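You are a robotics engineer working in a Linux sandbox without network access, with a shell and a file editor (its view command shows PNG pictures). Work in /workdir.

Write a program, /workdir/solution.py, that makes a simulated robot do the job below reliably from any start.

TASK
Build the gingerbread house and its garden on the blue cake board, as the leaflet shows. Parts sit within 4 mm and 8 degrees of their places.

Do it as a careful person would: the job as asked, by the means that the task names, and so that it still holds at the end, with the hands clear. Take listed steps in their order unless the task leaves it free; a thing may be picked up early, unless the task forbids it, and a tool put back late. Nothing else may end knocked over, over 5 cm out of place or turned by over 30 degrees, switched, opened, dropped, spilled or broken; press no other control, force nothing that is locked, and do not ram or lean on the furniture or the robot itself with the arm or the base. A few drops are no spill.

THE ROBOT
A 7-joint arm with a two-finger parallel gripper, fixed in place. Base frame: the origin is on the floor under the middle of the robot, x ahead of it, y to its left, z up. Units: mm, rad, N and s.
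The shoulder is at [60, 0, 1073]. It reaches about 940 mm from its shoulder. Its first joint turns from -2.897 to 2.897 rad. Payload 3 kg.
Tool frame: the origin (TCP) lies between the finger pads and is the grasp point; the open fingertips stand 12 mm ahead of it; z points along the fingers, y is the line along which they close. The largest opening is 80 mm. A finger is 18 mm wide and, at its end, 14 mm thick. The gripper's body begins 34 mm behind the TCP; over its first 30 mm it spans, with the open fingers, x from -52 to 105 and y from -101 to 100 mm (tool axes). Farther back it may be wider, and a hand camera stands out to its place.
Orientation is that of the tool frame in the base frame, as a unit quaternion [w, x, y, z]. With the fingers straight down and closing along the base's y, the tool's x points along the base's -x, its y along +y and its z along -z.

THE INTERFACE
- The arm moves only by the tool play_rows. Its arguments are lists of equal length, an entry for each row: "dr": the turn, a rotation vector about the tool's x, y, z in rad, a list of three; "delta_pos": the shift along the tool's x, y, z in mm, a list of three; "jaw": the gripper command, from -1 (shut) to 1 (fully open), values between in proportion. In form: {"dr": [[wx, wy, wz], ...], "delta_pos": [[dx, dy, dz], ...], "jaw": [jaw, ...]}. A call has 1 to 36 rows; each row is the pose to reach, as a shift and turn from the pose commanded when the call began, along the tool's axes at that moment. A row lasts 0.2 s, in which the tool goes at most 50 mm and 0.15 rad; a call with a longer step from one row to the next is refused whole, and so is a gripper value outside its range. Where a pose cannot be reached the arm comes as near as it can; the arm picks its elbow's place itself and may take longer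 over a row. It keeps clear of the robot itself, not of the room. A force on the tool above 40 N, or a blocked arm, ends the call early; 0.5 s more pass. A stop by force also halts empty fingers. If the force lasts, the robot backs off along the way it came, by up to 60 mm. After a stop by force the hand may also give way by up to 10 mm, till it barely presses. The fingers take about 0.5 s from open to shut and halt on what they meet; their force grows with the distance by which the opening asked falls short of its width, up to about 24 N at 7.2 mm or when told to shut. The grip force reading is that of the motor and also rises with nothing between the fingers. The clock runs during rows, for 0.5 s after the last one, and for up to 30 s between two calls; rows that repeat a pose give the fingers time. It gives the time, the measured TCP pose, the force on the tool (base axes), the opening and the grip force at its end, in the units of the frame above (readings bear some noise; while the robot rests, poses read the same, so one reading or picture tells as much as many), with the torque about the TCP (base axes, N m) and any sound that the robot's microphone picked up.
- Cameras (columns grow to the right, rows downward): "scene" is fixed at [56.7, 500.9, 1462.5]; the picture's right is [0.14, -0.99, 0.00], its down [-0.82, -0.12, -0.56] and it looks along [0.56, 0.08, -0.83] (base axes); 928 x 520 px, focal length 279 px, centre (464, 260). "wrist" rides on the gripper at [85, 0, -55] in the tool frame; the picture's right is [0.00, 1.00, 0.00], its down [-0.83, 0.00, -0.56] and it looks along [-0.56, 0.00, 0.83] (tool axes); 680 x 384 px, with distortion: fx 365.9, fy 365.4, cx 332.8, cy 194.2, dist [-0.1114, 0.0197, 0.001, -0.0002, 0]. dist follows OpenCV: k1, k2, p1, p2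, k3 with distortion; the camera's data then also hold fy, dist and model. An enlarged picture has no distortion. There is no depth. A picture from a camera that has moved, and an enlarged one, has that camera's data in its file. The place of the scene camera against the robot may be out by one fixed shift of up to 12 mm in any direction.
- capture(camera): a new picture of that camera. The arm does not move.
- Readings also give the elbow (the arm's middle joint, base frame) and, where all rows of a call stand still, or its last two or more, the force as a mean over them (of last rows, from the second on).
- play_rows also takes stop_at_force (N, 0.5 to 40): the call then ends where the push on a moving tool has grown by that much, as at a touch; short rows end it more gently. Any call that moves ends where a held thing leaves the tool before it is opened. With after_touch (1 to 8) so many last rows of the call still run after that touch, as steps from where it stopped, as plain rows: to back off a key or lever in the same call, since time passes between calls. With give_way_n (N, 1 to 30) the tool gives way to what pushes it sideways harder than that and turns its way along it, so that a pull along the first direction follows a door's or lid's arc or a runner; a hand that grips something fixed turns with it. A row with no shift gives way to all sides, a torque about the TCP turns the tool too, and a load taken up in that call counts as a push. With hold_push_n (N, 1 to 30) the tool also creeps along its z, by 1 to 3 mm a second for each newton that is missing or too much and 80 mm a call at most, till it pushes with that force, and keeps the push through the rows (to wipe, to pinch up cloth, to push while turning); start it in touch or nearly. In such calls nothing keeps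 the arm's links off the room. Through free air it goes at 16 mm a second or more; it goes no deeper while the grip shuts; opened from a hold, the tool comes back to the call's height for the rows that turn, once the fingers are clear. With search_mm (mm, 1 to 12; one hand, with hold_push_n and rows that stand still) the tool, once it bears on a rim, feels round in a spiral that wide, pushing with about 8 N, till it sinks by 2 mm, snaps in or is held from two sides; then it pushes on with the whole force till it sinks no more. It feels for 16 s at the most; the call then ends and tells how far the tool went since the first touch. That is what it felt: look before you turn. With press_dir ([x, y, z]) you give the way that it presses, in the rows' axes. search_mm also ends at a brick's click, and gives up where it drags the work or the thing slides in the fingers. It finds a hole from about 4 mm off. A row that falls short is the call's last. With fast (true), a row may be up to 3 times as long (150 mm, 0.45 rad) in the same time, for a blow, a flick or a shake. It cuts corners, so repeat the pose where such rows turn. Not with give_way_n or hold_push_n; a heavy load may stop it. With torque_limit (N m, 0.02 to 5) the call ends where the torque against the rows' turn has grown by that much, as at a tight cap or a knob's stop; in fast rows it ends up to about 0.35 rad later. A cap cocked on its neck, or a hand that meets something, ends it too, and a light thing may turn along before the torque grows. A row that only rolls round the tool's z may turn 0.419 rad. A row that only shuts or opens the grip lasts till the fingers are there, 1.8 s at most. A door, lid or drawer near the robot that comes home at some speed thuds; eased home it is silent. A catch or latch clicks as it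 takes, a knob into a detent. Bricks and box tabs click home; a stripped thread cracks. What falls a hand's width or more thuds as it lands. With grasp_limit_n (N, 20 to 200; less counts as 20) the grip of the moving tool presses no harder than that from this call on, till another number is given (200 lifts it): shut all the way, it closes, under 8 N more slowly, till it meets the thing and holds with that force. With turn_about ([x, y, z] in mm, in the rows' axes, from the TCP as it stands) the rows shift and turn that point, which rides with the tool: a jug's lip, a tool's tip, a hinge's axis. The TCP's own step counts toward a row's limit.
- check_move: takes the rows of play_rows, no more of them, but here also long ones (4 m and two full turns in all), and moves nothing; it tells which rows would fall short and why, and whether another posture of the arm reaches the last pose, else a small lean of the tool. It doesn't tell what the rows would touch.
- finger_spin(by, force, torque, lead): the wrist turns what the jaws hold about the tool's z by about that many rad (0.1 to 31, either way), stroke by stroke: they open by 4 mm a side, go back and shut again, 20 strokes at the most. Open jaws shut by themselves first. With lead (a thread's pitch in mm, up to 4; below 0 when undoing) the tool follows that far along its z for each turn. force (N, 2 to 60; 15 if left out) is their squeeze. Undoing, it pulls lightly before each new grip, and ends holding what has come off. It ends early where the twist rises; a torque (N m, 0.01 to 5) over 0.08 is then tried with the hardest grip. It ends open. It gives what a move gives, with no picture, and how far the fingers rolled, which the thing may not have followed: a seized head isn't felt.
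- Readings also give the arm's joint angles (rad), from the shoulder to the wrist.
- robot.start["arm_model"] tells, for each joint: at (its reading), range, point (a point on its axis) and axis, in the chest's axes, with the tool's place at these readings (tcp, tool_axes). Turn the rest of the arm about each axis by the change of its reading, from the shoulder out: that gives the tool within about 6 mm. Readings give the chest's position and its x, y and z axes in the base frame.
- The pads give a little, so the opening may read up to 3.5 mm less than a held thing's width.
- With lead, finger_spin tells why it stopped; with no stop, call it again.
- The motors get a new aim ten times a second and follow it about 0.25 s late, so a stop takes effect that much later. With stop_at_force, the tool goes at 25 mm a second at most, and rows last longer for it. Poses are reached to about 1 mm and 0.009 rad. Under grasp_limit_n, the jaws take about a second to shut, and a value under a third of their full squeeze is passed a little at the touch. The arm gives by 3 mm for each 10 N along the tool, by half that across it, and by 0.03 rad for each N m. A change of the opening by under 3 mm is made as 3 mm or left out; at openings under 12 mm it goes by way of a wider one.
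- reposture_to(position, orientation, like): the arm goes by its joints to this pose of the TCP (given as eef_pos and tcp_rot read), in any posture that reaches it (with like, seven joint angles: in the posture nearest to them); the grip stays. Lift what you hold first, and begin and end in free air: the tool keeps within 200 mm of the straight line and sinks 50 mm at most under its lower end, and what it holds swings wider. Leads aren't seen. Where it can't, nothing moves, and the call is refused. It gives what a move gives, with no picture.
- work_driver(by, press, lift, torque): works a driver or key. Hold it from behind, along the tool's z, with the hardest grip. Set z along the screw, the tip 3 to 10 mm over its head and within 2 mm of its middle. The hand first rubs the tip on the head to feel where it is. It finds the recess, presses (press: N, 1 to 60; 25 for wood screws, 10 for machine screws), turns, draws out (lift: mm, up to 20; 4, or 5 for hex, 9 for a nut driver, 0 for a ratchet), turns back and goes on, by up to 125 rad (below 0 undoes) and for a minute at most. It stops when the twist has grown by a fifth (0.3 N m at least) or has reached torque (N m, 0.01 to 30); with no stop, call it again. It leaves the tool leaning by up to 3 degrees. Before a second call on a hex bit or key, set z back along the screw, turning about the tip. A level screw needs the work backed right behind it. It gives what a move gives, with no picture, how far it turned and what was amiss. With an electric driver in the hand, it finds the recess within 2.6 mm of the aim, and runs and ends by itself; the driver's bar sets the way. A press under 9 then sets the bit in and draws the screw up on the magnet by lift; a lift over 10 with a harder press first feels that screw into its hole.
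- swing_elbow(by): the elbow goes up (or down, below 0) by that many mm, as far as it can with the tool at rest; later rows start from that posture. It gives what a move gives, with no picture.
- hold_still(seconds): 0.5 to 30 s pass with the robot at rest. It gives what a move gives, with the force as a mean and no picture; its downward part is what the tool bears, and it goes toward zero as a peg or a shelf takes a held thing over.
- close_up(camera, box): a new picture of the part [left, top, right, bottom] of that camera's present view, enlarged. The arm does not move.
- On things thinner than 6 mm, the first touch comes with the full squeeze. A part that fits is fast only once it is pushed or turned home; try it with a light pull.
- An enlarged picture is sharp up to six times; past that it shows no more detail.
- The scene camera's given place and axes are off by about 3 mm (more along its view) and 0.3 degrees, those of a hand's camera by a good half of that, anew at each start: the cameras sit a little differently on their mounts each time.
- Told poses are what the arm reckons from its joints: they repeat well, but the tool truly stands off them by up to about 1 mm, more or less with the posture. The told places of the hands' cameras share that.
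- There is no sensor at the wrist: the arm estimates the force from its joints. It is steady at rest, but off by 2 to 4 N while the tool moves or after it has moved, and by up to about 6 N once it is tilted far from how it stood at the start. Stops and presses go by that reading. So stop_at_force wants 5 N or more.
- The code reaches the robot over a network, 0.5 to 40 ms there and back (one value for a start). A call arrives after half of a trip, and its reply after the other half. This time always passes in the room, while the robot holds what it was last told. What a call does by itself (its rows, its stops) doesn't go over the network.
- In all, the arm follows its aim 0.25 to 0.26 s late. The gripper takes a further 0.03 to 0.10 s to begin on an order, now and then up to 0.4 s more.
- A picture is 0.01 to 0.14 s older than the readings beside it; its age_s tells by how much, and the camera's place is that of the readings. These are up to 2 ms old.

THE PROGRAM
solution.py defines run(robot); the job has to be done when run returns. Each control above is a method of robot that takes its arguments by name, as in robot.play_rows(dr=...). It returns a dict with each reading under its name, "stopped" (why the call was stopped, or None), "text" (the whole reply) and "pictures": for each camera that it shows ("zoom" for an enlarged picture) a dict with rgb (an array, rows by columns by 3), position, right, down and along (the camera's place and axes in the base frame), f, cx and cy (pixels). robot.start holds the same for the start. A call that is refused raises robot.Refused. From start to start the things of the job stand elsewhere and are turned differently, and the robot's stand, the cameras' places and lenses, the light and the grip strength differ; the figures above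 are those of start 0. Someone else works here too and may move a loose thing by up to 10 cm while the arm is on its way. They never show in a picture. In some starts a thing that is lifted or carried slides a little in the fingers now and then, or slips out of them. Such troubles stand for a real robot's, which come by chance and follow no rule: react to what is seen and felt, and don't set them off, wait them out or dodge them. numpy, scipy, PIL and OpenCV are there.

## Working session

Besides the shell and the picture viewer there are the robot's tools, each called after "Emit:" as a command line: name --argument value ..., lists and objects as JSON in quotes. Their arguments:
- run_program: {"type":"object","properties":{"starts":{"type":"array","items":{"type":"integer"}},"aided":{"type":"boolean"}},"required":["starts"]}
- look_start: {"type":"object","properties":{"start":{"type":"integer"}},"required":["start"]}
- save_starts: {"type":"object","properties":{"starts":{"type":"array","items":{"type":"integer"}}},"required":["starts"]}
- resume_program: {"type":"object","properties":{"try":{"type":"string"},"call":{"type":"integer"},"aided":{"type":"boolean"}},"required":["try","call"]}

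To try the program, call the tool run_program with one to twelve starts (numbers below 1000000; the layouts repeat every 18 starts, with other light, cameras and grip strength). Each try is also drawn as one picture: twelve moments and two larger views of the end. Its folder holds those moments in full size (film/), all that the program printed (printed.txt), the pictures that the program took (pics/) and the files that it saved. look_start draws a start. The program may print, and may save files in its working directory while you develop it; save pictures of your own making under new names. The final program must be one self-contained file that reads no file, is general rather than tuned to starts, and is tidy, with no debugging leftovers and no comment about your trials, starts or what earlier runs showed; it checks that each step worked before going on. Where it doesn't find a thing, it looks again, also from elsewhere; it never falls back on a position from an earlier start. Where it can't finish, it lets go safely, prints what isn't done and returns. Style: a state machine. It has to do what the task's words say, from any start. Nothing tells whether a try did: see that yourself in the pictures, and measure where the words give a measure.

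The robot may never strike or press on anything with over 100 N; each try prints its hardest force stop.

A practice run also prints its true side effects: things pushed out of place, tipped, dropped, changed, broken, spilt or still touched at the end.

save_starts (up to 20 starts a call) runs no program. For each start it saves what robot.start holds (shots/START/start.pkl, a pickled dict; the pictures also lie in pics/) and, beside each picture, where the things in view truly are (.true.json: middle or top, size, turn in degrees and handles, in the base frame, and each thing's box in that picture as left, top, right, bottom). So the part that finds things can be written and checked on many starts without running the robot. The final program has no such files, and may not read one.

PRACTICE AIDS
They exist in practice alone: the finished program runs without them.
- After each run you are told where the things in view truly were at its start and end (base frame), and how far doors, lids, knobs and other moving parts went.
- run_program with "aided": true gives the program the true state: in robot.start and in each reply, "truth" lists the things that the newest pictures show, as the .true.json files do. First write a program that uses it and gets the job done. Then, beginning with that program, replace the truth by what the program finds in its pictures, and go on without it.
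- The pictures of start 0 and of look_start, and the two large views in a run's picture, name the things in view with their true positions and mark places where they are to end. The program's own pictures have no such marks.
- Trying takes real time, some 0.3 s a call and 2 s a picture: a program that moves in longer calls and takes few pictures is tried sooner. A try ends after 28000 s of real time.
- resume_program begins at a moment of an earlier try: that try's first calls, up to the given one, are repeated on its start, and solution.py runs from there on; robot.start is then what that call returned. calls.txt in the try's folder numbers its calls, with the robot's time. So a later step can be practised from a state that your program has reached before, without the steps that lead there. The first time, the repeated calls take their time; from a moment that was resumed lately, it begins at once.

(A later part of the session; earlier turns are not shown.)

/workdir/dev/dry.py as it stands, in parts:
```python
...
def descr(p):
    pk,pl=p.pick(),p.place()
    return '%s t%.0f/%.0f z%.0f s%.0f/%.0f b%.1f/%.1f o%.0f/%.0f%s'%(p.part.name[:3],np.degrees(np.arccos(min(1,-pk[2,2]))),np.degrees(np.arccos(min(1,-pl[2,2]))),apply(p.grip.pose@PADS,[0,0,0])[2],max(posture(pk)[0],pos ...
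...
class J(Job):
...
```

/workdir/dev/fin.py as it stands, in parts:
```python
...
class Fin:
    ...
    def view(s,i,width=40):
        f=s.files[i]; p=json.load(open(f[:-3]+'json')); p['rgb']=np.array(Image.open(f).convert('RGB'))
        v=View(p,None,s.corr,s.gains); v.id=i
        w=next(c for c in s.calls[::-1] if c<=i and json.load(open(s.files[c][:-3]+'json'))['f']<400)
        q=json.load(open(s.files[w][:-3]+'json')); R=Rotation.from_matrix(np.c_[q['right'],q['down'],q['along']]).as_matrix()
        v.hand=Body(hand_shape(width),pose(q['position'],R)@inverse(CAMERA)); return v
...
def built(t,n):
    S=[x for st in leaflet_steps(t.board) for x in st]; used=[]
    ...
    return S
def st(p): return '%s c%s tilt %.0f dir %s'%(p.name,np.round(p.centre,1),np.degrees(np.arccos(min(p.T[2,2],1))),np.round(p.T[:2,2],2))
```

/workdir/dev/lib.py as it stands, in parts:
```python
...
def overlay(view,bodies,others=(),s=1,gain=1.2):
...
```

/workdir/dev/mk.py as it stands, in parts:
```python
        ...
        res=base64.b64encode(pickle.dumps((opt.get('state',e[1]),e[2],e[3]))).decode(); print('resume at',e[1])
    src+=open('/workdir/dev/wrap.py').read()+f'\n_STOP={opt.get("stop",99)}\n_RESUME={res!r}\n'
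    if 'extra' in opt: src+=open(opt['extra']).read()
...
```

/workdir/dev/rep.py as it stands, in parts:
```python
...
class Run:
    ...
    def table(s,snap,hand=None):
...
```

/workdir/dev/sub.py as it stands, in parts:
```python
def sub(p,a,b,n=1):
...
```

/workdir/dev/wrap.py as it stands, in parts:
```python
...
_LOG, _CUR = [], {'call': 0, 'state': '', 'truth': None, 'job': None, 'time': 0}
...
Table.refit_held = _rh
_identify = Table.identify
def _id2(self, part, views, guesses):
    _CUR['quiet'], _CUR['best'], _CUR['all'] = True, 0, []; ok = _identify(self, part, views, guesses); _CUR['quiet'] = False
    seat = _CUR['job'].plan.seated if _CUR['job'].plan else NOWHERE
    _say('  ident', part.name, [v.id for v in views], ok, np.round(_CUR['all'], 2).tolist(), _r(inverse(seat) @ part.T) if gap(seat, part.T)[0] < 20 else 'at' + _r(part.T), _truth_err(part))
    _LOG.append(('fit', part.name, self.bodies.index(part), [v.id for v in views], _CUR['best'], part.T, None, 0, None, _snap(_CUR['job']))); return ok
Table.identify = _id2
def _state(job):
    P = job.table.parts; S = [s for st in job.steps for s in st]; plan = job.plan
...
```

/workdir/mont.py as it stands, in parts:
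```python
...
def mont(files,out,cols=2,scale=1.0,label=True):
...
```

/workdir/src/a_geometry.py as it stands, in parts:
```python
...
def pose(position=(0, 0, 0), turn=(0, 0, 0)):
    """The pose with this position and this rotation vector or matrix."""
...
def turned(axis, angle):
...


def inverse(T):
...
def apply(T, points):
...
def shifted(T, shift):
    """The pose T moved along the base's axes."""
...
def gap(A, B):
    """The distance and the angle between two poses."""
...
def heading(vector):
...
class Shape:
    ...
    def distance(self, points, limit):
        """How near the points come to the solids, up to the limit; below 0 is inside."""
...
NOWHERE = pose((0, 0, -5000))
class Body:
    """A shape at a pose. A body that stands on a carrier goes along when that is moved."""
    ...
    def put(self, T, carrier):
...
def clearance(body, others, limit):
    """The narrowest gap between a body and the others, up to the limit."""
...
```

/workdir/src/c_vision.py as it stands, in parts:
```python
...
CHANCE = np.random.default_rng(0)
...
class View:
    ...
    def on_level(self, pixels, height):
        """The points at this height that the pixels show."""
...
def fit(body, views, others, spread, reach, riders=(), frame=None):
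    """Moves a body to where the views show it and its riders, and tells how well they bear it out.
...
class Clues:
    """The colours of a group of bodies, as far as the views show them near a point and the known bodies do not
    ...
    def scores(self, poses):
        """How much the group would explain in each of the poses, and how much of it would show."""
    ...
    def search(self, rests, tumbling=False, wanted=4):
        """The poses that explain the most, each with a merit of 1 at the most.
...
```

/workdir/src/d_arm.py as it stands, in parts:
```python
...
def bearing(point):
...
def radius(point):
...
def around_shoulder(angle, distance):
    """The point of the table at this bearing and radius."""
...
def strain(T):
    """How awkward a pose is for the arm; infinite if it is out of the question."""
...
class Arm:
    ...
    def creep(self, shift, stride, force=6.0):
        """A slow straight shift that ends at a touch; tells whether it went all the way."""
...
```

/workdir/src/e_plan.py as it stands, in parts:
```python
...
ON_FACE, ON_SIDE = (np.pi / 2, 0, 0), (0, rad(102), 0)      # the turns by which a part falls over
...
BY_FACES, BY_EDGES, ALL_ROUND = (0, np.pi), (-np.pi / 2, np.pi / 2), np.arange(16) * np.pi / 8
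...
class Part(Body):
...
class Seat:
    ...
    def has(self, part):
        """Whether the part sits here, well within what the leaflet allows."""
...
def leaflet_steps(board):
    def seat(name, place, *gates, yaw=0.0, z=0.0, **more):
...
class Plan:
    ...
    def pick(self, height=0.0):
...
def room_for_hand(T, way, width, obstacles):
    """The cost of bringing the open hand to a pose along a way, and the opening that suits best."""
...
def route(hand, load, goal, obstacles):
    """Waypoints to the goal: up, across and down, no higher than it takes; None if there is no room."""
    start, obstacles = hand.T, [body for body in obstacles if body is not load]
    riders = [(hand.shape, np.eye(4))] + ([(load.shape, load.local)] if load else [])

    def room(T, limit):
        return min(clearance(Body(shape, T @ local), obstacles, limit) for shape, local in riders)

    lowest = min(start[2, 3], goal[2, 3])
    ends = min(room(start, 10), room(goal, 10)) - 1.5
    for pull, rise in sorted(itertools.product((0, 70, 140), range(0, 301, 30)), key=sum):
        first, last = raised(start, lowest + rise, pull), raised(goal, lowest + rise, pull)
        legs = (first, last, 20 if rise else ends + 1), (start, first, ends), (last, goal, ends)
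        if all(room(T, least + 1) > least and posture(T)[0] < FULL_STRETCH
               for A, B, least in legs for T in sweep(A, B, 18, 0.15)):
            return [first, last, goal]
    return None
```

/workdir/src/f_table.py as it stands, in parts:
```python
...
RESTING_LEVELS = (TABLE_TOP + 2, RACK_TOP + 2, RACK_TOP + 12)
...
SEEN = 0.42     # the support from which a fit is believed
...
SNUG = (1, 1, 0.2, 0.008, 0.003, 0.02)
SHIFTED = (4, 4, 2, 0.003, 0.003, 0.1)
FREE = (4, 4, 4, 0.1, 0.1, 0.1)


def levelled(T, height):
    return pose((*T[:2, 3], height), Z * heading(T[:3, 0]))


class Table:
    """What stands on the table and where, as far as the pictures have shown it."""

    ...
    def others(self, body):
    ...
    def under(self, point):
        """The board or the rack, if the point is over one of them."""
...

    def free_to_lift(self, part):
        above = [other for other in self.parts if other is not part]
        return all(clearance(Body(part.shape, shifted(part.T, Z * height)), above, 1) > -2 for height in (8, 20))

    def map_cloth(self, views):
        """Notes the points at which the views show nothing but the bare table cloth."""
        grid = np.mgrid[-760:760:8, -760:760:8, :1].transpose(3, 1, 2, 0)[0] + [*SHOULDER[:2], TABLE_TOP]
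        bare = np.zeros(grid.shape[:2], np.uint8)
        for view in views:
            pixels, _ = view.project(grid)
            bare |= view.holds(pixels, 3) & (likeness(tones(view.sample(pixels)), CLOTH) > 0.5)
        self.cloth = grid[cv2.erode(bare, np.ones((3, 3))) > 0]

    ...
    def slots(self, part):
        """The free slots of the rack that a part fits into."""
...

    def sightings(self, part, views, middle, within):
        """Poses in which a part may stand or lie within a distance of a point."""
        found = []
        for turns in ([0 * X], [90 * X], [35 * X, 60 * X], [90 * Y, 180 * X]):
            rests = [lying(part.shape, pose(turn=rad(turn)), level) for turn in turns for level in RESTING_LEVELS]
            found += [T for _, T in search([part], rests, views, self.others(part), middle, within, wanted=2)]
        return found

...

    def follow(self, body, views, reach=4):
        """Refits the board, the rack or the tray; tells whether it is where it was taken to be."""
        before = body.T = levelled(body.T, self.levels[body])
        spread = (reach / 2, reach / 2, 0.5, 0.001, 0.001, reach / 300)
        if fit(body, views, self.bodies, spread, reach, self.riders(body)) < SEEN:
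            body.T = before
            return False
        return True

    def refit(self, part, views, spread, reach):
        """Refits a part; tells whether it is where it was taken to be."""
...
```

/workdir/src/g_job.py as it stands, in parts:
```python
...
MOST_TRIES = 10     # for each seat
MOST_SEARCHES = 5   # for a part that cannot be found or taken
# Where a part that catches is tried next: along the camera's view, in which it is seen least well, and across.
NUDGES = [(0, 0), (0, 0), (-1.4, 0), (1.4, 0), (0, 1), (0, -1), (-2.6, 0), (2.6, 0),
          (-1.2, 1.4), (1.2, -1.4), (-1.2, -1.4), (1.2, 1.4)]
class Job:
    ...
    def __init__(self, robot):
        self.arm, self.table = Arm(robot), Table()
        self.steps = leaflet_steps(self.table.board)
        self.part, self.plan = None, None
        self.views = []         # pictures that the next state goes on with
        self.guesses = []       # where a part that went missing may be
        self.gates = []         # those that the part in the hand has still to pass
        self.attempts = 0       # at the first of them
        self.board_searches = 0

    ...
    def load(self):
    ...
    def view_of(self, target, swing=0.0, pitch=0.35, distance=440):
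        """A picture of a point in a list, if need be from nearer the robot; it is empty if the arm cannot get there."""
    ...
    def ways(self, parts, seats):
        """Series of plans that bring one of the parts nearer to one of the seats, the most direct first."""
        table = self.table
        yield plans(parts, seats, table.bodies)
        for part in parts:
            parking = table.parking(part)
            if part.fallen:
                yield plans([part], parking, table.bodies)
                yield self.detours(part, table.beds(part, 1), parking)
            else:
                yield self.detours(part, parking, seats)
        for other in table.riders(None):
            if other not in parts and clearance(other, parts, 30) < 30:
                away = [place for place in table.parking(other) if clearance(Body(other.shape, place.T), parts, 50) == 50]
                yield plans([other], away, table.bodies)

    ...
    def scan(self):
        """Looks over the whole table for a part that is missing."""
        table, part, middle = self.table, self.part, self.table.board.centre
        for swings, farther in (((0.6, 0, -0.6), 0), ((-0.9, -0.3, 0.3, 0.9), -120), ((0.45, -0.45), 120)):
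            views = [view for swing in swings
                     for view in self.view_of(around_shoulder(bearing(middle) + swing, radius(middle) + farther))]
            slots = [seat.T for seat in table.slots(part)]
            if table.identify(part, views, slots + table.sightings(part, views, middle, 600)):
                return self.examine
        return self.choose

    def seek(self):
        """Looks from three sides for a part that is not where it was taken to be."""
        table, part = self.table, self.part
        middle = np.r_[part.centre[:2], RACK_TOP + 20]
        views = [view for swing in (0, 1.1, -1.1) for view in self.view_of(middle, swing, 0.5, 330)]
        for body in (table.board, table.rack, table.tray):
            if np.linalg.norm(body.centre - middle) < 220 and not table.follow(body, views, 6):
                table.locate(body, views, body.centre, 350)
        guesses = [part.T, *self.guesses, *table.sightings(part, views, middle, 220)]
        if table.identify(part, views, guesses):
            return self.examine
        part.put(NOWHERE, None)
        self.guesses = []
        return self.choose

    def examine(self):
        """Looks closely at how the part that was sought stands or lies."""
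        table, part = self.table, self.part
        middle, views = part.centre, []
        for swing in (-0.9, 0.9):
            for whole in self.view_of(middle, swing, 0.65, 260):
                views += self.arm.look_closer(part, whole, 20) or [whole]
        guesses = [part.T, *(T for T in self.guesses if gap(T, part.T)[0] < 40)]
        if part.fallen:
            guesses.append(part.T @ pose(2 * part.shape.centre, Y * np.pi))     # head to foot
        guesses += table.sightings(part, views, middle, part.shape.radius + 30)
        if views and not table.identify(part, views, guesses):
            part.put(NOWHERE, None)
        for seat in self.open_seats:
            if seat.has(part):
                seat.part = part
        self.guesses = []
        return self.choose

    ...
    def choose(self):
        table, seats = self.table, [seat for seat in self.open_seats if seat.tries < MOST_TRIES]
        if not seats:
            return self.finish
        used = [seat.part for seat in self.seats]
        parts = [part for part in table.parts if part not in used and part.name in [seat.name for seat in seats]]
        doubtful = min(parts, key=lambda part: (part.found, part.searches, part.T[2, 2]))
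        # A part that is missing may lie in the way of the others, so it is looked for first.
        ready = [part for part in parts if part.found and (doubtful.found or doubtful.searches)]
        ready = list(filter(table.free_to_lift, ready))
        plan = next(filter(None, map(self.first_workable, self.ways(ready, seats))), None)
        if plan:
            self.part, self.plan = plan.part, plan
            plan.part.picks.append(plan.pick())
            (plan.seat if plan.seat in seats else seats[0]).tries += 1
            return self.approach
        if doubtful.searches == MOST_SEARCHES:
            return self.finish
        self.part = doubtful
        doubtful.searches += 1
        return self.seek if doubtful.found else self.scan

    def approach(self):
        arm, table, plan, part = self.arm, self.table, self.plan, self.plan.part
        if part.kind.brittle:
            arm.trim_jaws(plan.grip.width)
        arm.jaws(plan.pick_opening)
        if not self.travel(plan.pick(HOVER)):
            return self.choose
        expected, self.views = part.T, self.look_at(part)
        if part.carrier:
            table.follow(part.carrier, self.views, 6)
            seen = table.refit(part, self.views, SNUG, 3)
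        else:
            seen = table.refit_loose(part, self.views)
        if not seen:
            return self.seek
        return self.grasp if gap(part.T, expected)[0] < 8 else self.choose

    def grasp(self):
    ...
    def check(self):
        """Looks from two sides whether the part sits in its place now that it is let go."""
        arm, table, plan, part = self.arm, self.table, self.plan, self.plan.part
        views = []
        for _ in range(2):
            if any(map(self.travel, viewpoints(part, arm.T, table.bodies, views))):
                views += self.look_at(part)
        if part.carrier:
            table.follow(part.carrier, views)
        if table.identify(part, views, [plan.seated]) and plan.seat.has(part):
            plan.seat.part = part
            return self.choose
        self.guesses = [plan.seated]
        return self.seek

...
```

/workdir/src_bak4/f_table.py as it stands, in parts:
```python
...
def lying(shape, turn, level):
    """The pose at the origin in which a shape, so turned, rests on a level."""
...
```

```bash
cd /workdir; ./py rep.py 039_start143 3 0.7 r609 612 r620 624 r660 r678; cat > dev/t2.py <<'E'
from dry import *
r=Run('039_start143'); e=[e for e in r.S if e[1]=='choose' and e[2]==624][0]; t=r.table(e[3]['snap']); t.cloth=e[3]['cloth'].astype(float)
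p=[p for p in t.parts if p.name=='chimney'][0]; print(np.round(p.T,2)); print('free',t.free_to_lift(p)); print([(getattr(o,'name','b'),round(clearance(p,[o],40),1)) for o in t.others(p) if clearance(p,[o],40)<40])
steps=leaflet_steps(t.board); seats=steps[4]; j=J(t)
print('grips',len(p.grips),[ (round(strain(Plan(p,g).pick()),1),np.round(room_for_hand(Plan(p,g).pick(),Z,g.span,t.others(p)),1).tolist()) for g in p.grips][:30])
for w in j.ways([p],seats):
    q=list(itertools.islice(w,3)); print([descr(x) for x in q])
print([x for x in r.V[624][10] if 'chim' in x['name']])
E
./py t2.py
```

```text
[[ 2.7000e-01 -9.6000e-01  0.0000e+00  6.3523e+02]
 [ 9.6000e-01  2.7000e-01  0.0000e+00  1.0317e+02]
 [-0.0000e+00  0.0000e+00  1.0000e+00  7.4305e+02]
 [ 0.0000e+00  0.0000e+00  0.0000e+00  1.0000e+00]]
free False
[('b', np.float64(2.9)), ('b', np.float64(-1.5)), ('orange gumdrop', np.float64(-2.6))]
grips 32 [(0.0, [0.0, 40.0]), (inf, [0.0, 40.0]), (0.0, [0.0, 40.0]), (np.float64(0.0), [0.0, 40.0]), (0.0, [0.0, 40.0]), (np.float64(0.0), [0.0, 40.0]), (0.0, [0.0, 40.0]), (0.0, [0.0, 40.0]), (0.0, [0.0, 40.0]), (0.0, [0.0, 40.0]), (0.0, [0.0, 40.0]), (0.0, [0.5, 40.0]), (np.float64(2.6), [0.0, 40.0]), (inf, [0.0, 40.0]), (np.float64(0.9), [0.0, 40.0]), (inf, [0.0, 40.0]), (np.float64(0.1), [0.0, 40.0]), (inf, [0.0, 40.0]), (0.0, [0.0, 40.0]), (inf, [0.0, 40.0]), (0.0, [0.0, 40.0]), (inf, [inf, 0.0]), (0.0, [inf, 0.0]), (0.0, [3.9, 42.2]), (np.float64(0.4), [inf, 0.0]), (0.0, [3.6, 42.2]), (np.float64(3.7), [inf, 0.0]), (0.0, [inf, 0.0]), (np.float64(0.4), [inf, 0.0]), (0.0, [3.9, 42.2])]
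['chi t0/0 z30 s505/579 b0.5/0.8 o14/14 w26', 'chi t12/12 z32 s525/575 b0.7/0.8 o14/14 w26', 'chi t12/12 z32 s490/585 b0.4/0.9 o14/14 w26']
['chi t12/12 z32 s525/442 b0.7/0.6 o14/14 w26', 'chi t0/0 z30 s505/400 b0.5/0.3 o14/14 w26', 'chi t0/0 z30 s505/400 b0.5/0.3 o14/14 w26']
['ora t12/12 z18 s505/408 b0.5/0.5 o14/14 w19.5', 'ora t12/12 z18 s505/417 b0.5/0.5 o14/14 w19.5', 'ora t12/12 z18 s505/395 b0.5/0.4 o14/14 w19.5']
[]
```

View /workdir/m.png

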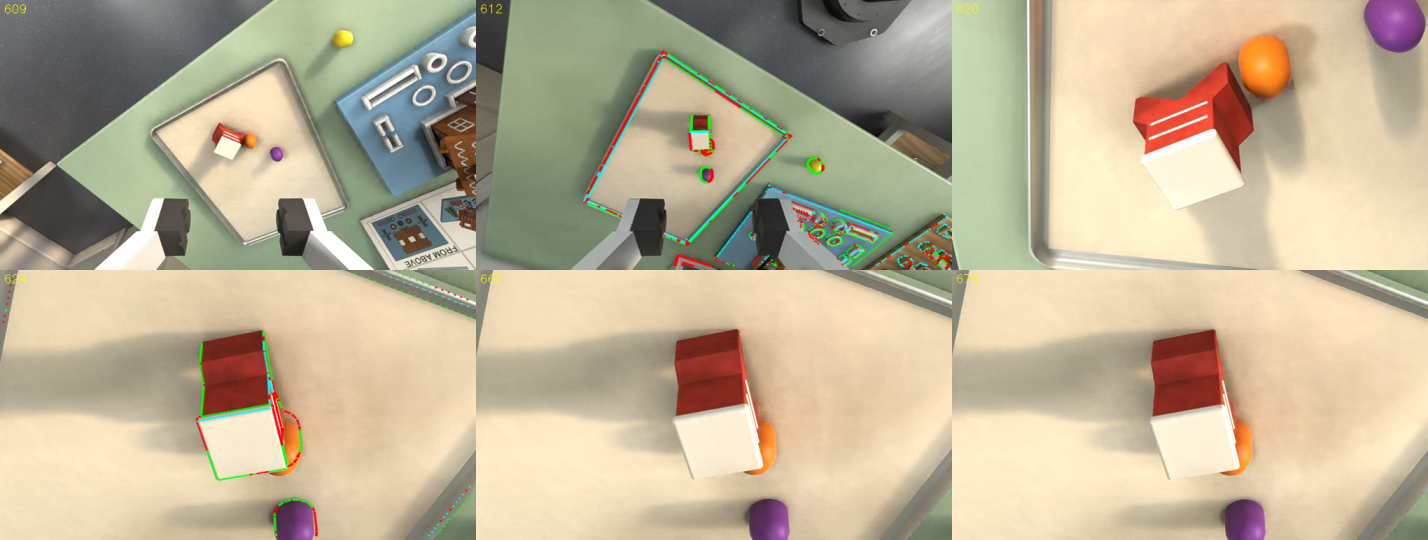

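```bash
cd /workdir; cat > dev/rank.py <<'E'
from ds import *
C=pickle.load(open('/workdir/data/ds.pkl','rb')); H={}
for k in (0,1): H.update(pickle.load(open(f'/workdir/data/hyp{k}.pkl','rb')))
print(len(H))
def rule(wg=0.3,wp=0.1,wf=0.02,wn=0.0,cred=(0.07,0.04),fall=0.06,tags=None):
    def f(c,hs):
        hs=[h for h in hs if tags is None or h['tag'] in tags]
        if not hs: return None,0
        gm=max([h['g'] for h in hs]+[0.02]); out=[]
        for h in hs:
            nov=h['g']/max(h['sh'],0.05)
            s=h['s']+(cred[0] if h['tag'][-1]=='0' else cred[1] if h['tag'][-1]=='1' else 0)-fall*(h['T'][2,2]<0.8)
            s+=wg*(h['g']/gm-1)+wn*min(nov-0.1,0)-wp*max(-h['cl']-2.5,0)-wf*max(h['cl']-3,0)-1*(h['bur']<-1)
            out.append((s,h))
        s,h=max(out,key=lambda x:x[0]); return h,s
    return f
def ev(f,verbose=False,thr=0.42):
    r=collections.Counter()
    for i,hs in H.items():
        c=C[i]; h,s=f(c,hs); has=any(x['ok'] for x in hs)
        res='none' if h is None or s<thr else 'ok' if h['ok'] else 'WRONG'
        r[c['state'][:2]+' '+res]+=1
        if verbose and res!='ok':
            b=max([x for x in hs if x['ok']],key=lambda x:x['s'],default=None)
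            d=lambda h:'%s s%.2f g%.3f n%.2f cl%.1f b%.1f t%.0f'%(h['tag'],h['s'],h['g'],h['g']/max(h['sh'],.05),h['cl'],h['bur'],np.degrees(np.arccos(min(h['T'][2,2],1)))) if h else '-'
            print(i,c['state'],c['name'],c['truth']['tilt'],'old',c['old'],res,'%.2f'%s,d(h),'| right:',d(b))
    return ' '.join('%s:%d'%x for x in sorted(r.items()))
if __name__=='__main__':
    print('old',collections.Counter((C[i]['state'],C[i]['old']) for i in H))
    for kw in (dict(wg=0),dict(wg=0.15),dict(),dict(wg=0.5),dict(wf=0),dict(wp=0.05),dict(wn=1),dict(fall=0),dict(fall=0.03)): print(kw,ev(rule(**kw)))
    ev(rule(),True)
E
./py rank.py
```

```text
120
old Counter({('check', np.True_): 41, ('examine', np.True_): 34, ('seek', np.True_): 30, ('seek', np.False_): 9, ('scan', np.False_): 5, ('scan', np.True_): 1})
{'wg': 0} ch ok:41 ex ok:34 sc WRONG:2 sc none:2 sc ok:2 se WRONG:2 se none:1 se ok:36
{'wg': 0.15} ch none:1 ch ok:40 ex ok:34 sc WRONG:2 sc none:2 sc ok:2 se WRONG:1 se none:2 se ok:36
{} ch none:2 ch ok:39 ex ok:34 sc WRONG:1 sc none:2 sc ok:3 se WRONG:1 se none:2 se ok:36
{'wg': 0.5} ch none:3 ch ok:38 ex none:2 ex ok:32 sc none:3 sc ok:3 se WRONG:1 se none:2 se ok:36
{'wf': 0} ch none:2 ch ok:39 ex ok:34 sc WRONG:1 sc none:2 sc ok:3 se WRONG:1 se none:2 se ok:36
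{'wp': 0.05} ch none:2 ch ok:39 ex ok:34 sc WRONG:1 sc none:2 sc ok:3 se WRONG:1 se none:2 se ok:36
{'wn': 1} ch none:4 ch ok:37 ex none:1 ex ok:33 sc WRONG:1 sc none:2 sc ok:3 se WRONG:1 se none:2 se ok:36
{'fall': 0} ch none:2 ch ok:39 ex ok:34 sc WRONG:2 sc none:1 sc ok:3 se WRONG:1 se none:2 se ok:36
{'fall': 0.03} ch none:2 ch ok:39 ex ok:34 sc WRONG:1 sc none:2 sc ok:3 se WRONG:1 se none:2 se ok:36
12 check door 0 old True none 0.01 guess1 s0.69 g-0.028 n-0.06 cl-0.4 b5.0 t0 | right: guess1 s0.69 g-0.028 n-0.06 cl-0.4 b5.0 t0
18 scan roof 48 old False none 0.17 again s0.39 g0.027 n0.18 cl-3.0 b5.0 t139 | right: -
28 scan pale tree 63 old True none 0.36 again s0.51 g0.178 n0.43 cl-3.2 b5.0 t59 | right: -
38 seek candy stick 14 old True none -0.34 guess s0.85 g-0.059 n-0.21 cl-0.3 b2.6 t14 | right: guess s0.85 g-0.059 n-0.21 cl-0.3 b2.6 t14
27 scan pale tree 63 old False WRONG 0.44 again s0.69 g0.052 n0.26 cl-2.9 b1.8 t4 | right: upT s0.28 g0.133 n0.44 cl-4.4 b5.0 t62
47 seek candy stick 90 old False none 0.19 any s0.25 g0.055 n0.09 cl-1.2 b4.8 t93 | right: again s0.29 g0.028 n0.05 cl-0.2 b5.0 t86
77 seek pale tree 125 old False WRONG 0.75 guess0 s0.86 g0.078 n0.32 cl-0.5 b-0.5 t12 | right: flipz s0.79 g0.148 n0.46 cl-1.8 b5.0 t125
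113 check door 0 old True none 0.09 guess1 s0.74 g-0.026 n-0.05 cl-0.3 b5.0 t0 | right: guess s0.75 g-0.028 n-0.06 cl-0.9 b5.0 t1
```

```bash
cd /workdir; cat dev/sub.py; cat > dev/t3.py <<'E'
from sub import sub
import re
s=open('/workdir/src/f_table.py').read()
a=s.index('    def sightings('); b=s.index('    def follow(')
new='''    def trials(self, part, views, guesses, fits):
        """Fits a part from each guess in each way, and tells the credit and the pose that come of it.

        An upright pose gets the benefit of the doubt; one that runs into other things or floats does not."""
        others = self.others(part)
        for guess, (spread, reach, credit) in itertools.product(guesses, fits):
            part.T = guess
            credit += fit(part, views, others, spread, reach) - 0.06 * part.fallen
            room, cores = clearance(part, others, 10), apply(part.T, part.shape.centres)
            buried = any(other.shape.distance(apply(inverse(other.T), cores), 0) < -1 for other in others)
            yield credit - 0.1 * max(-room - 2.5, 0) - 0.02 * max(room - 3, 0) - buried, part.T

    def adopt(self, part, credit, T):
        """Puts a part in a pose if that is credible, and tells whether it is."""
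        if part.kind.symmetry > 2:
            T = T @ turned(Z, heading(T[2]) - np.pi / 2)    # a round part's x is kept level
        part.put(*((T, self.under(apply(T, part.shape.centre))) if credit > SEEN else (NOWHERE, None)))
        return credit > SEEN

    def confirm(self, part, views, guess):
        """Puts a part where the views show it close to a guess; tells whether they do."""
        return self.adopt(part, *max(self.trials(part, views, [guess], fits_for(part)), key=lambda pair: pair[0]))

    def identify(self, part, views, guesses, middle, within):
        """Finds how a part stands or lies, near a guess or within a distance of a point; tells whether it is there."""
        clues = Clues([part], views, self.others(part), middle, within)

        def sightings(turns, tumbling, wanted):
            rests = [turned(Z, CHANCE.uniform(0, 2 * np.pi)) @ lying(part.shape, pose(turn=turn), level)
                     for turn in turns for level in RESTING_LEVELS]
            return [T for _, T in clues.search(rests, tumbling, wanted)]

        def best(found):
            credits, gains = np.array([credit for credit, _ in found]), clues.scores(np.array([T for _, T in found]))[0]
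            return found[np.argmax(credits + (credits > SEEN) + 0.3 * np.maximum(gains, 0) / max(gains.max(), 0.02))]

        upright, on_face = [0 * X] * 60, [ON_FACE] * 60
        askew = (sightings(upright, True, 2) + sightings(on_face, True, 2)
                 + sightings(Rotation.random(170, CHANCE).as_rotvec(), True, 4))
        found = [(0, NOWHERE), *self.trials(part, views, guesses + sightings(upright, False, 2), fits_for(part)),
                 *self.trials(part, views, askew, ANYHOW)]
        core = pose(np.average(part.shape.centres, 0, part.shape.radii ** 3))
        flips = [best(found)[1] @ core @ pose(turn=np.pi * axis) @ inverse(core) for axis in (0 * X, X, Y, Z)]
        return self.adopt(part, *best([*found, *self.trials(part, views, flips, ANYHOW)]))

'''
s=s[:a]+new+s[b:]
s=s.replace('''FREE = (4, 4, 4, 0.1, 0.1, 0.1)

''','''FREE = (4, 4, 4, 0.1, 0.1, 0.1)
ANYHOW = [(FREE, 9, 0)]


def fits_for(part):
    """The ways to fit a part from a guess: spread, reach, and the credit for keeping to the guess."""
    return [(FREE, 7, 0.04)] if part.kind.squat else [(SNUG, 3, 0.07), (SHIFTED, 7, 0.04), *ANYHOW]

''')
a=s.index('    def free_to_lift('); b=s.index('    def map_cloth(')
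s=s[:a]+'''    def way_out(self, part):
        """The shifts that lift a part, if need be out from under others; None if it is pinned down."""
        others = [other for other in self.parts if other is not part]
        least, loose = min(clearance(part, others, 0), -0.5) - 1.5, part.rise * 16

        def free(start, shift):
            poses = (shifted(part.T, start + share * shift) for share in np.linspace(0, 1, 8))
            return all(clearance(Body(part.shape, T), others, 0) > least for T in poses)

        asides = [distance * turned(Z, yaw)[:3, 0] for distance in (15, 30, 45) for yaw in ALL_ROUND[::2]]
        if free(0, loose) and free(loose, Z * 70):
            return [loose, Z * 25]
        for up, aside in itertools.product((loose, loose / 3), asides):
            if free(0, up) and free(up, aside) and free(up + aside, Z * 80):
                return [up, 1.3 * aside, Z * 41 - up]
        return None

'''+s[b:]
open('/workdir/src/f_table.py','w').write(s)
sub('g_job','''            slots = [seat.T for seat in table.slots(part)]
            if table.identify(part, views, slots + table.sightings(part, views, middle, 600)):
''','''            if table.identify(part, views, [seat.T for seat in table.slots(part)], middle, 600):
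''')
sub('g_job','''        guesses = [part.T, *self.guesses, *table.sightings(part, views, middle, 220)]
        if table.identify(part, views, guesses):
            return self.examine
        part.put(NOWHERE, None)
''','''        if table.identify(part, views, [part.T, *self.guesses], middle, 220):
            return self.examine
''')
sub('g_job','''        if part.fallen:
            guesses.append(part.T @ pose(2 * part.shape.centre, Y * np.pi))     # head to foot
        guesses += table.sightings(part, views, middle, part.shape.radius + 30)
        if views and not table.identify(part, views, guesses):
            part.put(NOWHERE, None)
''','''        if views:
            table.identify(part, views, guesses, middle, part.shape.radius + 30)
''')
sub('g_job','''        if table.identify(part, views, [plan.seated]) and plan.seat.has(part):
            plan.seat.part = part
            return self.choose
        self.guesses = [plan.seated]
''','''        if not table.confirm(part, views, plan.seated):
            part.put(plan.seated, None)
        elif plan.seat.has(part):
            plan.seat.part = part
            return self.choose
        self.guesses = [plan.seated]
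''')
sub('g_job','''        ready = [part for part in parts if part.found and (doubtful.found or doubtful.searches)]
        ready = list(filter(table.free_to_lift, ready))
''','''        ready = [part for part in parts if part.found and (doubtful.found or doubtful.searches) and table.way_out(part)]
''')
E
./py t3.py; grep -n "def lift" -A9 src/g_job.py;  cat /tmp/h0.txt /tmp/h1.txt | wc -l
```

```text
def sub(p,a,b,n=1):
    p='/workdir/src/'+p+('' if p.endswith('.py') else '.py'); s=open(p).read(); assert s.count(a)>=1,(p,a); assert n is None or s.count(a)==n,(p,a,s.count(a)); open(p,'w').write(s.replace(a,b))
269:    def lift(self):
270-        arm, as_it_stood = self.arm, Part(self.part.name, self.guesses[0])
271-        for shift, stride in ((as_it_stood.rise * 16, 3), (Z * 25, 5)):
272-            arm.creep(shift, stride, 10)
273-            if not arm.holding:
274-                return self.lost
275-        return self.carry
276-
277-    def lost(self):
278-        """The part has slipped out of the fingers."""
124
```

```bash
cd /workdir; cat > dev/t3.py <<'E'
from sub import sub
s=open('/workdir/src/f_table.py').read()
a=s.index('    def way_out('); b=s.index('    def map_cloth(')
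s=s[:a]+'''    def way_out(self, part):
        """The first shifts that lift a part, if need be out from under an overhang; None if it is pinned down."""
        others = [other for other in self.parts if other is not part]
        least, loose = min(clearance(part, others, 0), -0.5) - 1.5, part.rise * 16

        def free(*shifts):
            stops = np.cumsum([0 * Z, *shifts], 0)
            return all(clearance(Body(part.shape, shifted(part.T, at)), others, 0) > least
                       for start, end in zip(stops, stops[1:]) for at in np.linspace(start, end, 8))

        if not free(loose, Z * 70):
            for distance, up, yaw in itertools.product((15, 30, 45), (loose, loose / 3), ALL_ROUND[::2]):
                aside = apply(turned(Z, yaw), X * distance)
                if free(up, aside, Z * 80) and free(up, 1.4 * aside):
                    return [up, 1.4 * aside, Z * 41 - up]
        return [loose, Z * 25] if free(loose) else None

'''+s[b:]
open('/workdir/src/f_table.py','w').write(s)
sub('g_job','''        arm, as_it_stood = self.arm, Part(self.part.name, self.guesses[0])
        for shift, stride in ((as_it_stood.rise * 16, 3), (Z * 25, 5)):
            arm.creep(shift, stride, 10)
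            if not arm.holding:
''','''        for shift in self.way_out:
            self.arm.creep(shift, 3 if shift is self.way_out[0] else 5, 10)
            if not self.arm.holding:
''')
sub('g_job','''        return self.grasp if gap(part.T, expected)[0] < 8 else self.choose
''','''        self.way_out = table.way_out(part)
        return self.grasp if self.way_out and gap(part.T, expected)[0] < 8 else self.choose
''')
sub('g_job','''        self.gates = []         # those''','''        self.way_out = []       # the shifts that lift the part
        self.gates = []         # those''')
sub('e_plan','(first, last, 20 if rise else ends + 1)','(first, last, 20 if rise else max(ends + 1, 0))')
# vary the viewpoints of a search
sub('g_job','''        views = [view for swing in (0, 1.1, -1.1) for view in self.view_of(middle, swing, 0.5, 330)]
''','''        anew = SWAYS[part.searches]
        views = [view for swing in (0, 1.1, -1.1) for view in self.view_of(middle, swing + anew, 0.5 - anew / 3, 330)]
''')
sub('g_job','''        for swing in (-0.9, 0.9):
            for whole in self.view_of(middle, swing, 0.65, 260):
''','''        for swing in np.array([-0.9, 0.9]) + SWAYS[part.searches]:
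            for whole in self.view_of(middle, swing, 0.65, 260):
''')
sub('g_job','''                     for view in self.view_of(around_shoulder(bearing(middle) + swing, radius(middle) + farther))]
''','''                     for view in self.view_of(around_shoulder(bearing(middle) + swing, radius(middle) + farther),
                                              2 * SWAYS[part.searches - 1])]
''')
sub('g_job','''MOST_SEARCHES = 5   # for a part that cannot be found or taken
''','''MOST_SEARCHES = 5   # for a part that cannot be found or taken
SWAYS = (0, 0.5, -0.5, 0.25, -0.25, 0)      # each of them looks from other sides
''')
s=open('/workdir/dev/wrap.py').read()
s=s.replace('''_identify = Table.identify
def _id2(self, part, views, guesses):
    _CUR['quiet'], _CUR['best'], _CUR['all'] = True, 0, []; ok = _identify(self, part, views, guesses); _CUR['quiet'] = False
''','''def _id2(self, _identify, part, views, *a):
    _CUR['quiet'], _CUR['best'], _CUR['all'] = True, 0, []; ok = _identify(self, part, views, *a); _CUR['quiet'] = False
''').replace('''Table.identify = _id2
''','''Table.identify = lambda self, *a, f=Table.identify: _id2(self, f, *a)
Table.confirm = lambda self, *a, f=Table.confirm: _id2(self, f, *a)
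''').replace("ok, np.round(_CUR['all'], 2).tolist(),","ok, np.round(_CUR['all'][:3] + [_CUR['best']], 2).tolist(),")
open('/workdir/dev/wrap.py','w').write(s)
E
./py t3.py; cat dev/lib.py | head -30; cat /tmp/h0.txt /tmp/h1.txt | wc -l
```

```text
import sys,pickle,time,glob; sys.path[:0]=['/workdir']
from mont import mont
import importlib.util
def build(files=None):
    fs=sorted(glob.glob('/workdir/src/*.py')) if files is None else files
    return '\n'.join(open(f).read() for f in fs)
for f in sorted(glob.glob('/workdir/src/*.py')): exec(compile(open(f).read(),f,'exec'))
def rT(T): t=twist(T); return np.r_[np.round(t[:3],1),np.round(np.degrees(t[3:]),1)].tolist()
def load(s):
    L=pickle.load(open(f'/workdir/data/s_{s}/log.pkl','rb')); D={p['tag']:p for p in L}; return D,L[0]['truth']
def overlay(view,bodies,others=(),s=1,gain=1.2):
    im=cv2.resize(np.clip(view.rgb[:,:,::-1]*gain,0,255).astype(np.uint8),None,fx=s,fy=s)
    for b in bodies:
        m=Marks(view,b,list(bodies)+list(others),2)
        for i,p in enumerate(m.pixels):
            good=(m.qualities[i]*(np.abs(m.offsets[i])<max(0.6,m.scale[i]))).max()>0.3
            cv2.circle(im,tuple(np.round((p*s-0.5)*16).astype(int)),12,((0,255,0) if m.weights[i]>.5 else (255,255,0)) if good else (0,0,255),-1,cv2.LINE_AA,4)
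    return im
129
```

```bash
cd /workdir; cat > dev/t4.py <<'E'
from fin import *
import os
for run in sys.argv[1:]:
    f=f'/workdir/data/fin_{run}.pkl'; old=pickle.load(open(f,'rb'))[3] if os.path.exists(f) else None
    if old: os.rename(f,f+'.old')
    t0=time.time(); t=Fin(run).start(); print(run,'%.0fs'%(time.time()-t0),[b.found for b in (t.board,t.leaflet,t.rack,t.tray)],[(p.name[:6],np.round(p.centre).tolist()) for p in t.parts[-6:]])
    if old: print('  diff',[round(gap(b.T,o[2])[0],1) for b,o in zip(t.bodies,old)])
E
./py t4.py 040_start202 040_start208
```

```text
040_start202 48s [True, True, True, True] [('roof', [646.0, 283.0, 759.0]), ('roof', [726.0, 208.0, 759.0]), ('chimne', [573.0, 143.0, 768.0]), ('orange', [546.0, 195.0, 756.0]), ('purple', [531.0, 86.0, 757.0]), ('yellow', [604.0, 69.0, 757.0])]
  diff [np.float64(0.0), np.float64(0.0), np.float64(0.0), np.float64(0.1), np.float64(0.0), np.float64(0.1), np.float64(0.2), np.float64(0.1), np.float64(0.1), np.float64(0.1), np.float64(0.1), np.float64(0.1), np.float64(0.1), np.float64(0.1), np.float64(0.1), np.float64(0.0), np.float64(0.1), np.float64(0.1), np.float64(0.0), np.float64(0.0), np.float64(0.1), np.float64(0.0), np.float64(0.0), np.float64(0.0)]
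040_start208 49s [True, True, True, True] [('roof', [894.0, 226.0, 759.0]), ('roof', [818.0, 305.0, 759.0]), ('chimne', [748.0, 385.0, 764.0]), ('orange', [713.0, 106.0, 756.0]), ('purple', [704.0, 352.0, 752.0]), ('yellow', [608.0, 250.0, 753.0])]
  diff [np.float64(0.0), np.float64(0.0), np.float64(0.1), np.float64(0.1), np.float64(0.1), np.float64(0.1), np.float64(0.1), np.float64(0.1), np.float64(0.0), np.float64(0.1), np.float64(0.1), np.float64(0.1), np.float64(0.0), np.float64(0.0), np.float64(0.1), np.float64(0.1), np.float64(0.1), np.float64(0.1), np.float64(0.0), np.float64(0.0), np.float64(0.0), np.float64(0.0), np.float64(0.0), np.float64(0.1)]
```

```bash
cd /workdir; cat > dev/t5.py <<'E'
from fin import *
F=Fin('040_start202'); t=F.start(); S=built(t,5); R=[p for p in t.parts if p.name=='roof']
for p in R: print(st(p))
V=[F.view(i) for i in (284,287,291)]
mid=V[0].on_level(V[0].middle[None],770)[0]; print(mid)
t.follow(t.board,V,6)
p=min(R,key=lambda p:t.refit(p,[F.view(i) for i in F.calls if 200<i<284][-8:],SNUG,3)); p.put(NOWHERE,None)
t0=time.time(); print(t.identify(p,V,[],mid,220),st(p),'%.0fs'%(time.time()-t0))
V2=[F.view(i) for i in (295,299)]; print(t.identify(p,V2,[p.T],p.centre,p.shape.radius+30),st(p), t.way_out(p))
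mont([overlay(v,[p],t.others(p)) for v in V[:1]+V2],'/workdir/m.png',3,0.7)
E
./py t5.py
```

```text
roof c[645.6 283.4 759.3] tilt 0 dir [ 0. -0.]
roof c[725.9 208.4 759.4] tilt 0 dir [ 0. -0.]
[474.06379115 360.85923142 770.        ]
True roof c[524.7 338.6 772.1] tilt 5 dir [0.06 0.06] 28s
True roof c[524.5 338.5 772.3] tilt 5 dir [0.06 0.06] [array([ 0.97645661,  0.95806055, 15.94141313]), array([ 0.,  0., 25.])]
```

View /workdir/m.png

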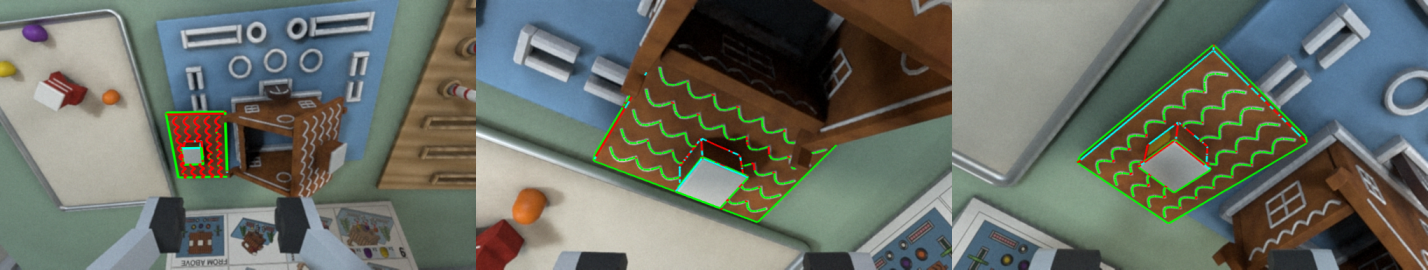

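```bash
cd /workdir; cp -r src src_bak10; python3 dev/mk.py dev
```

```text
2234 lines
```

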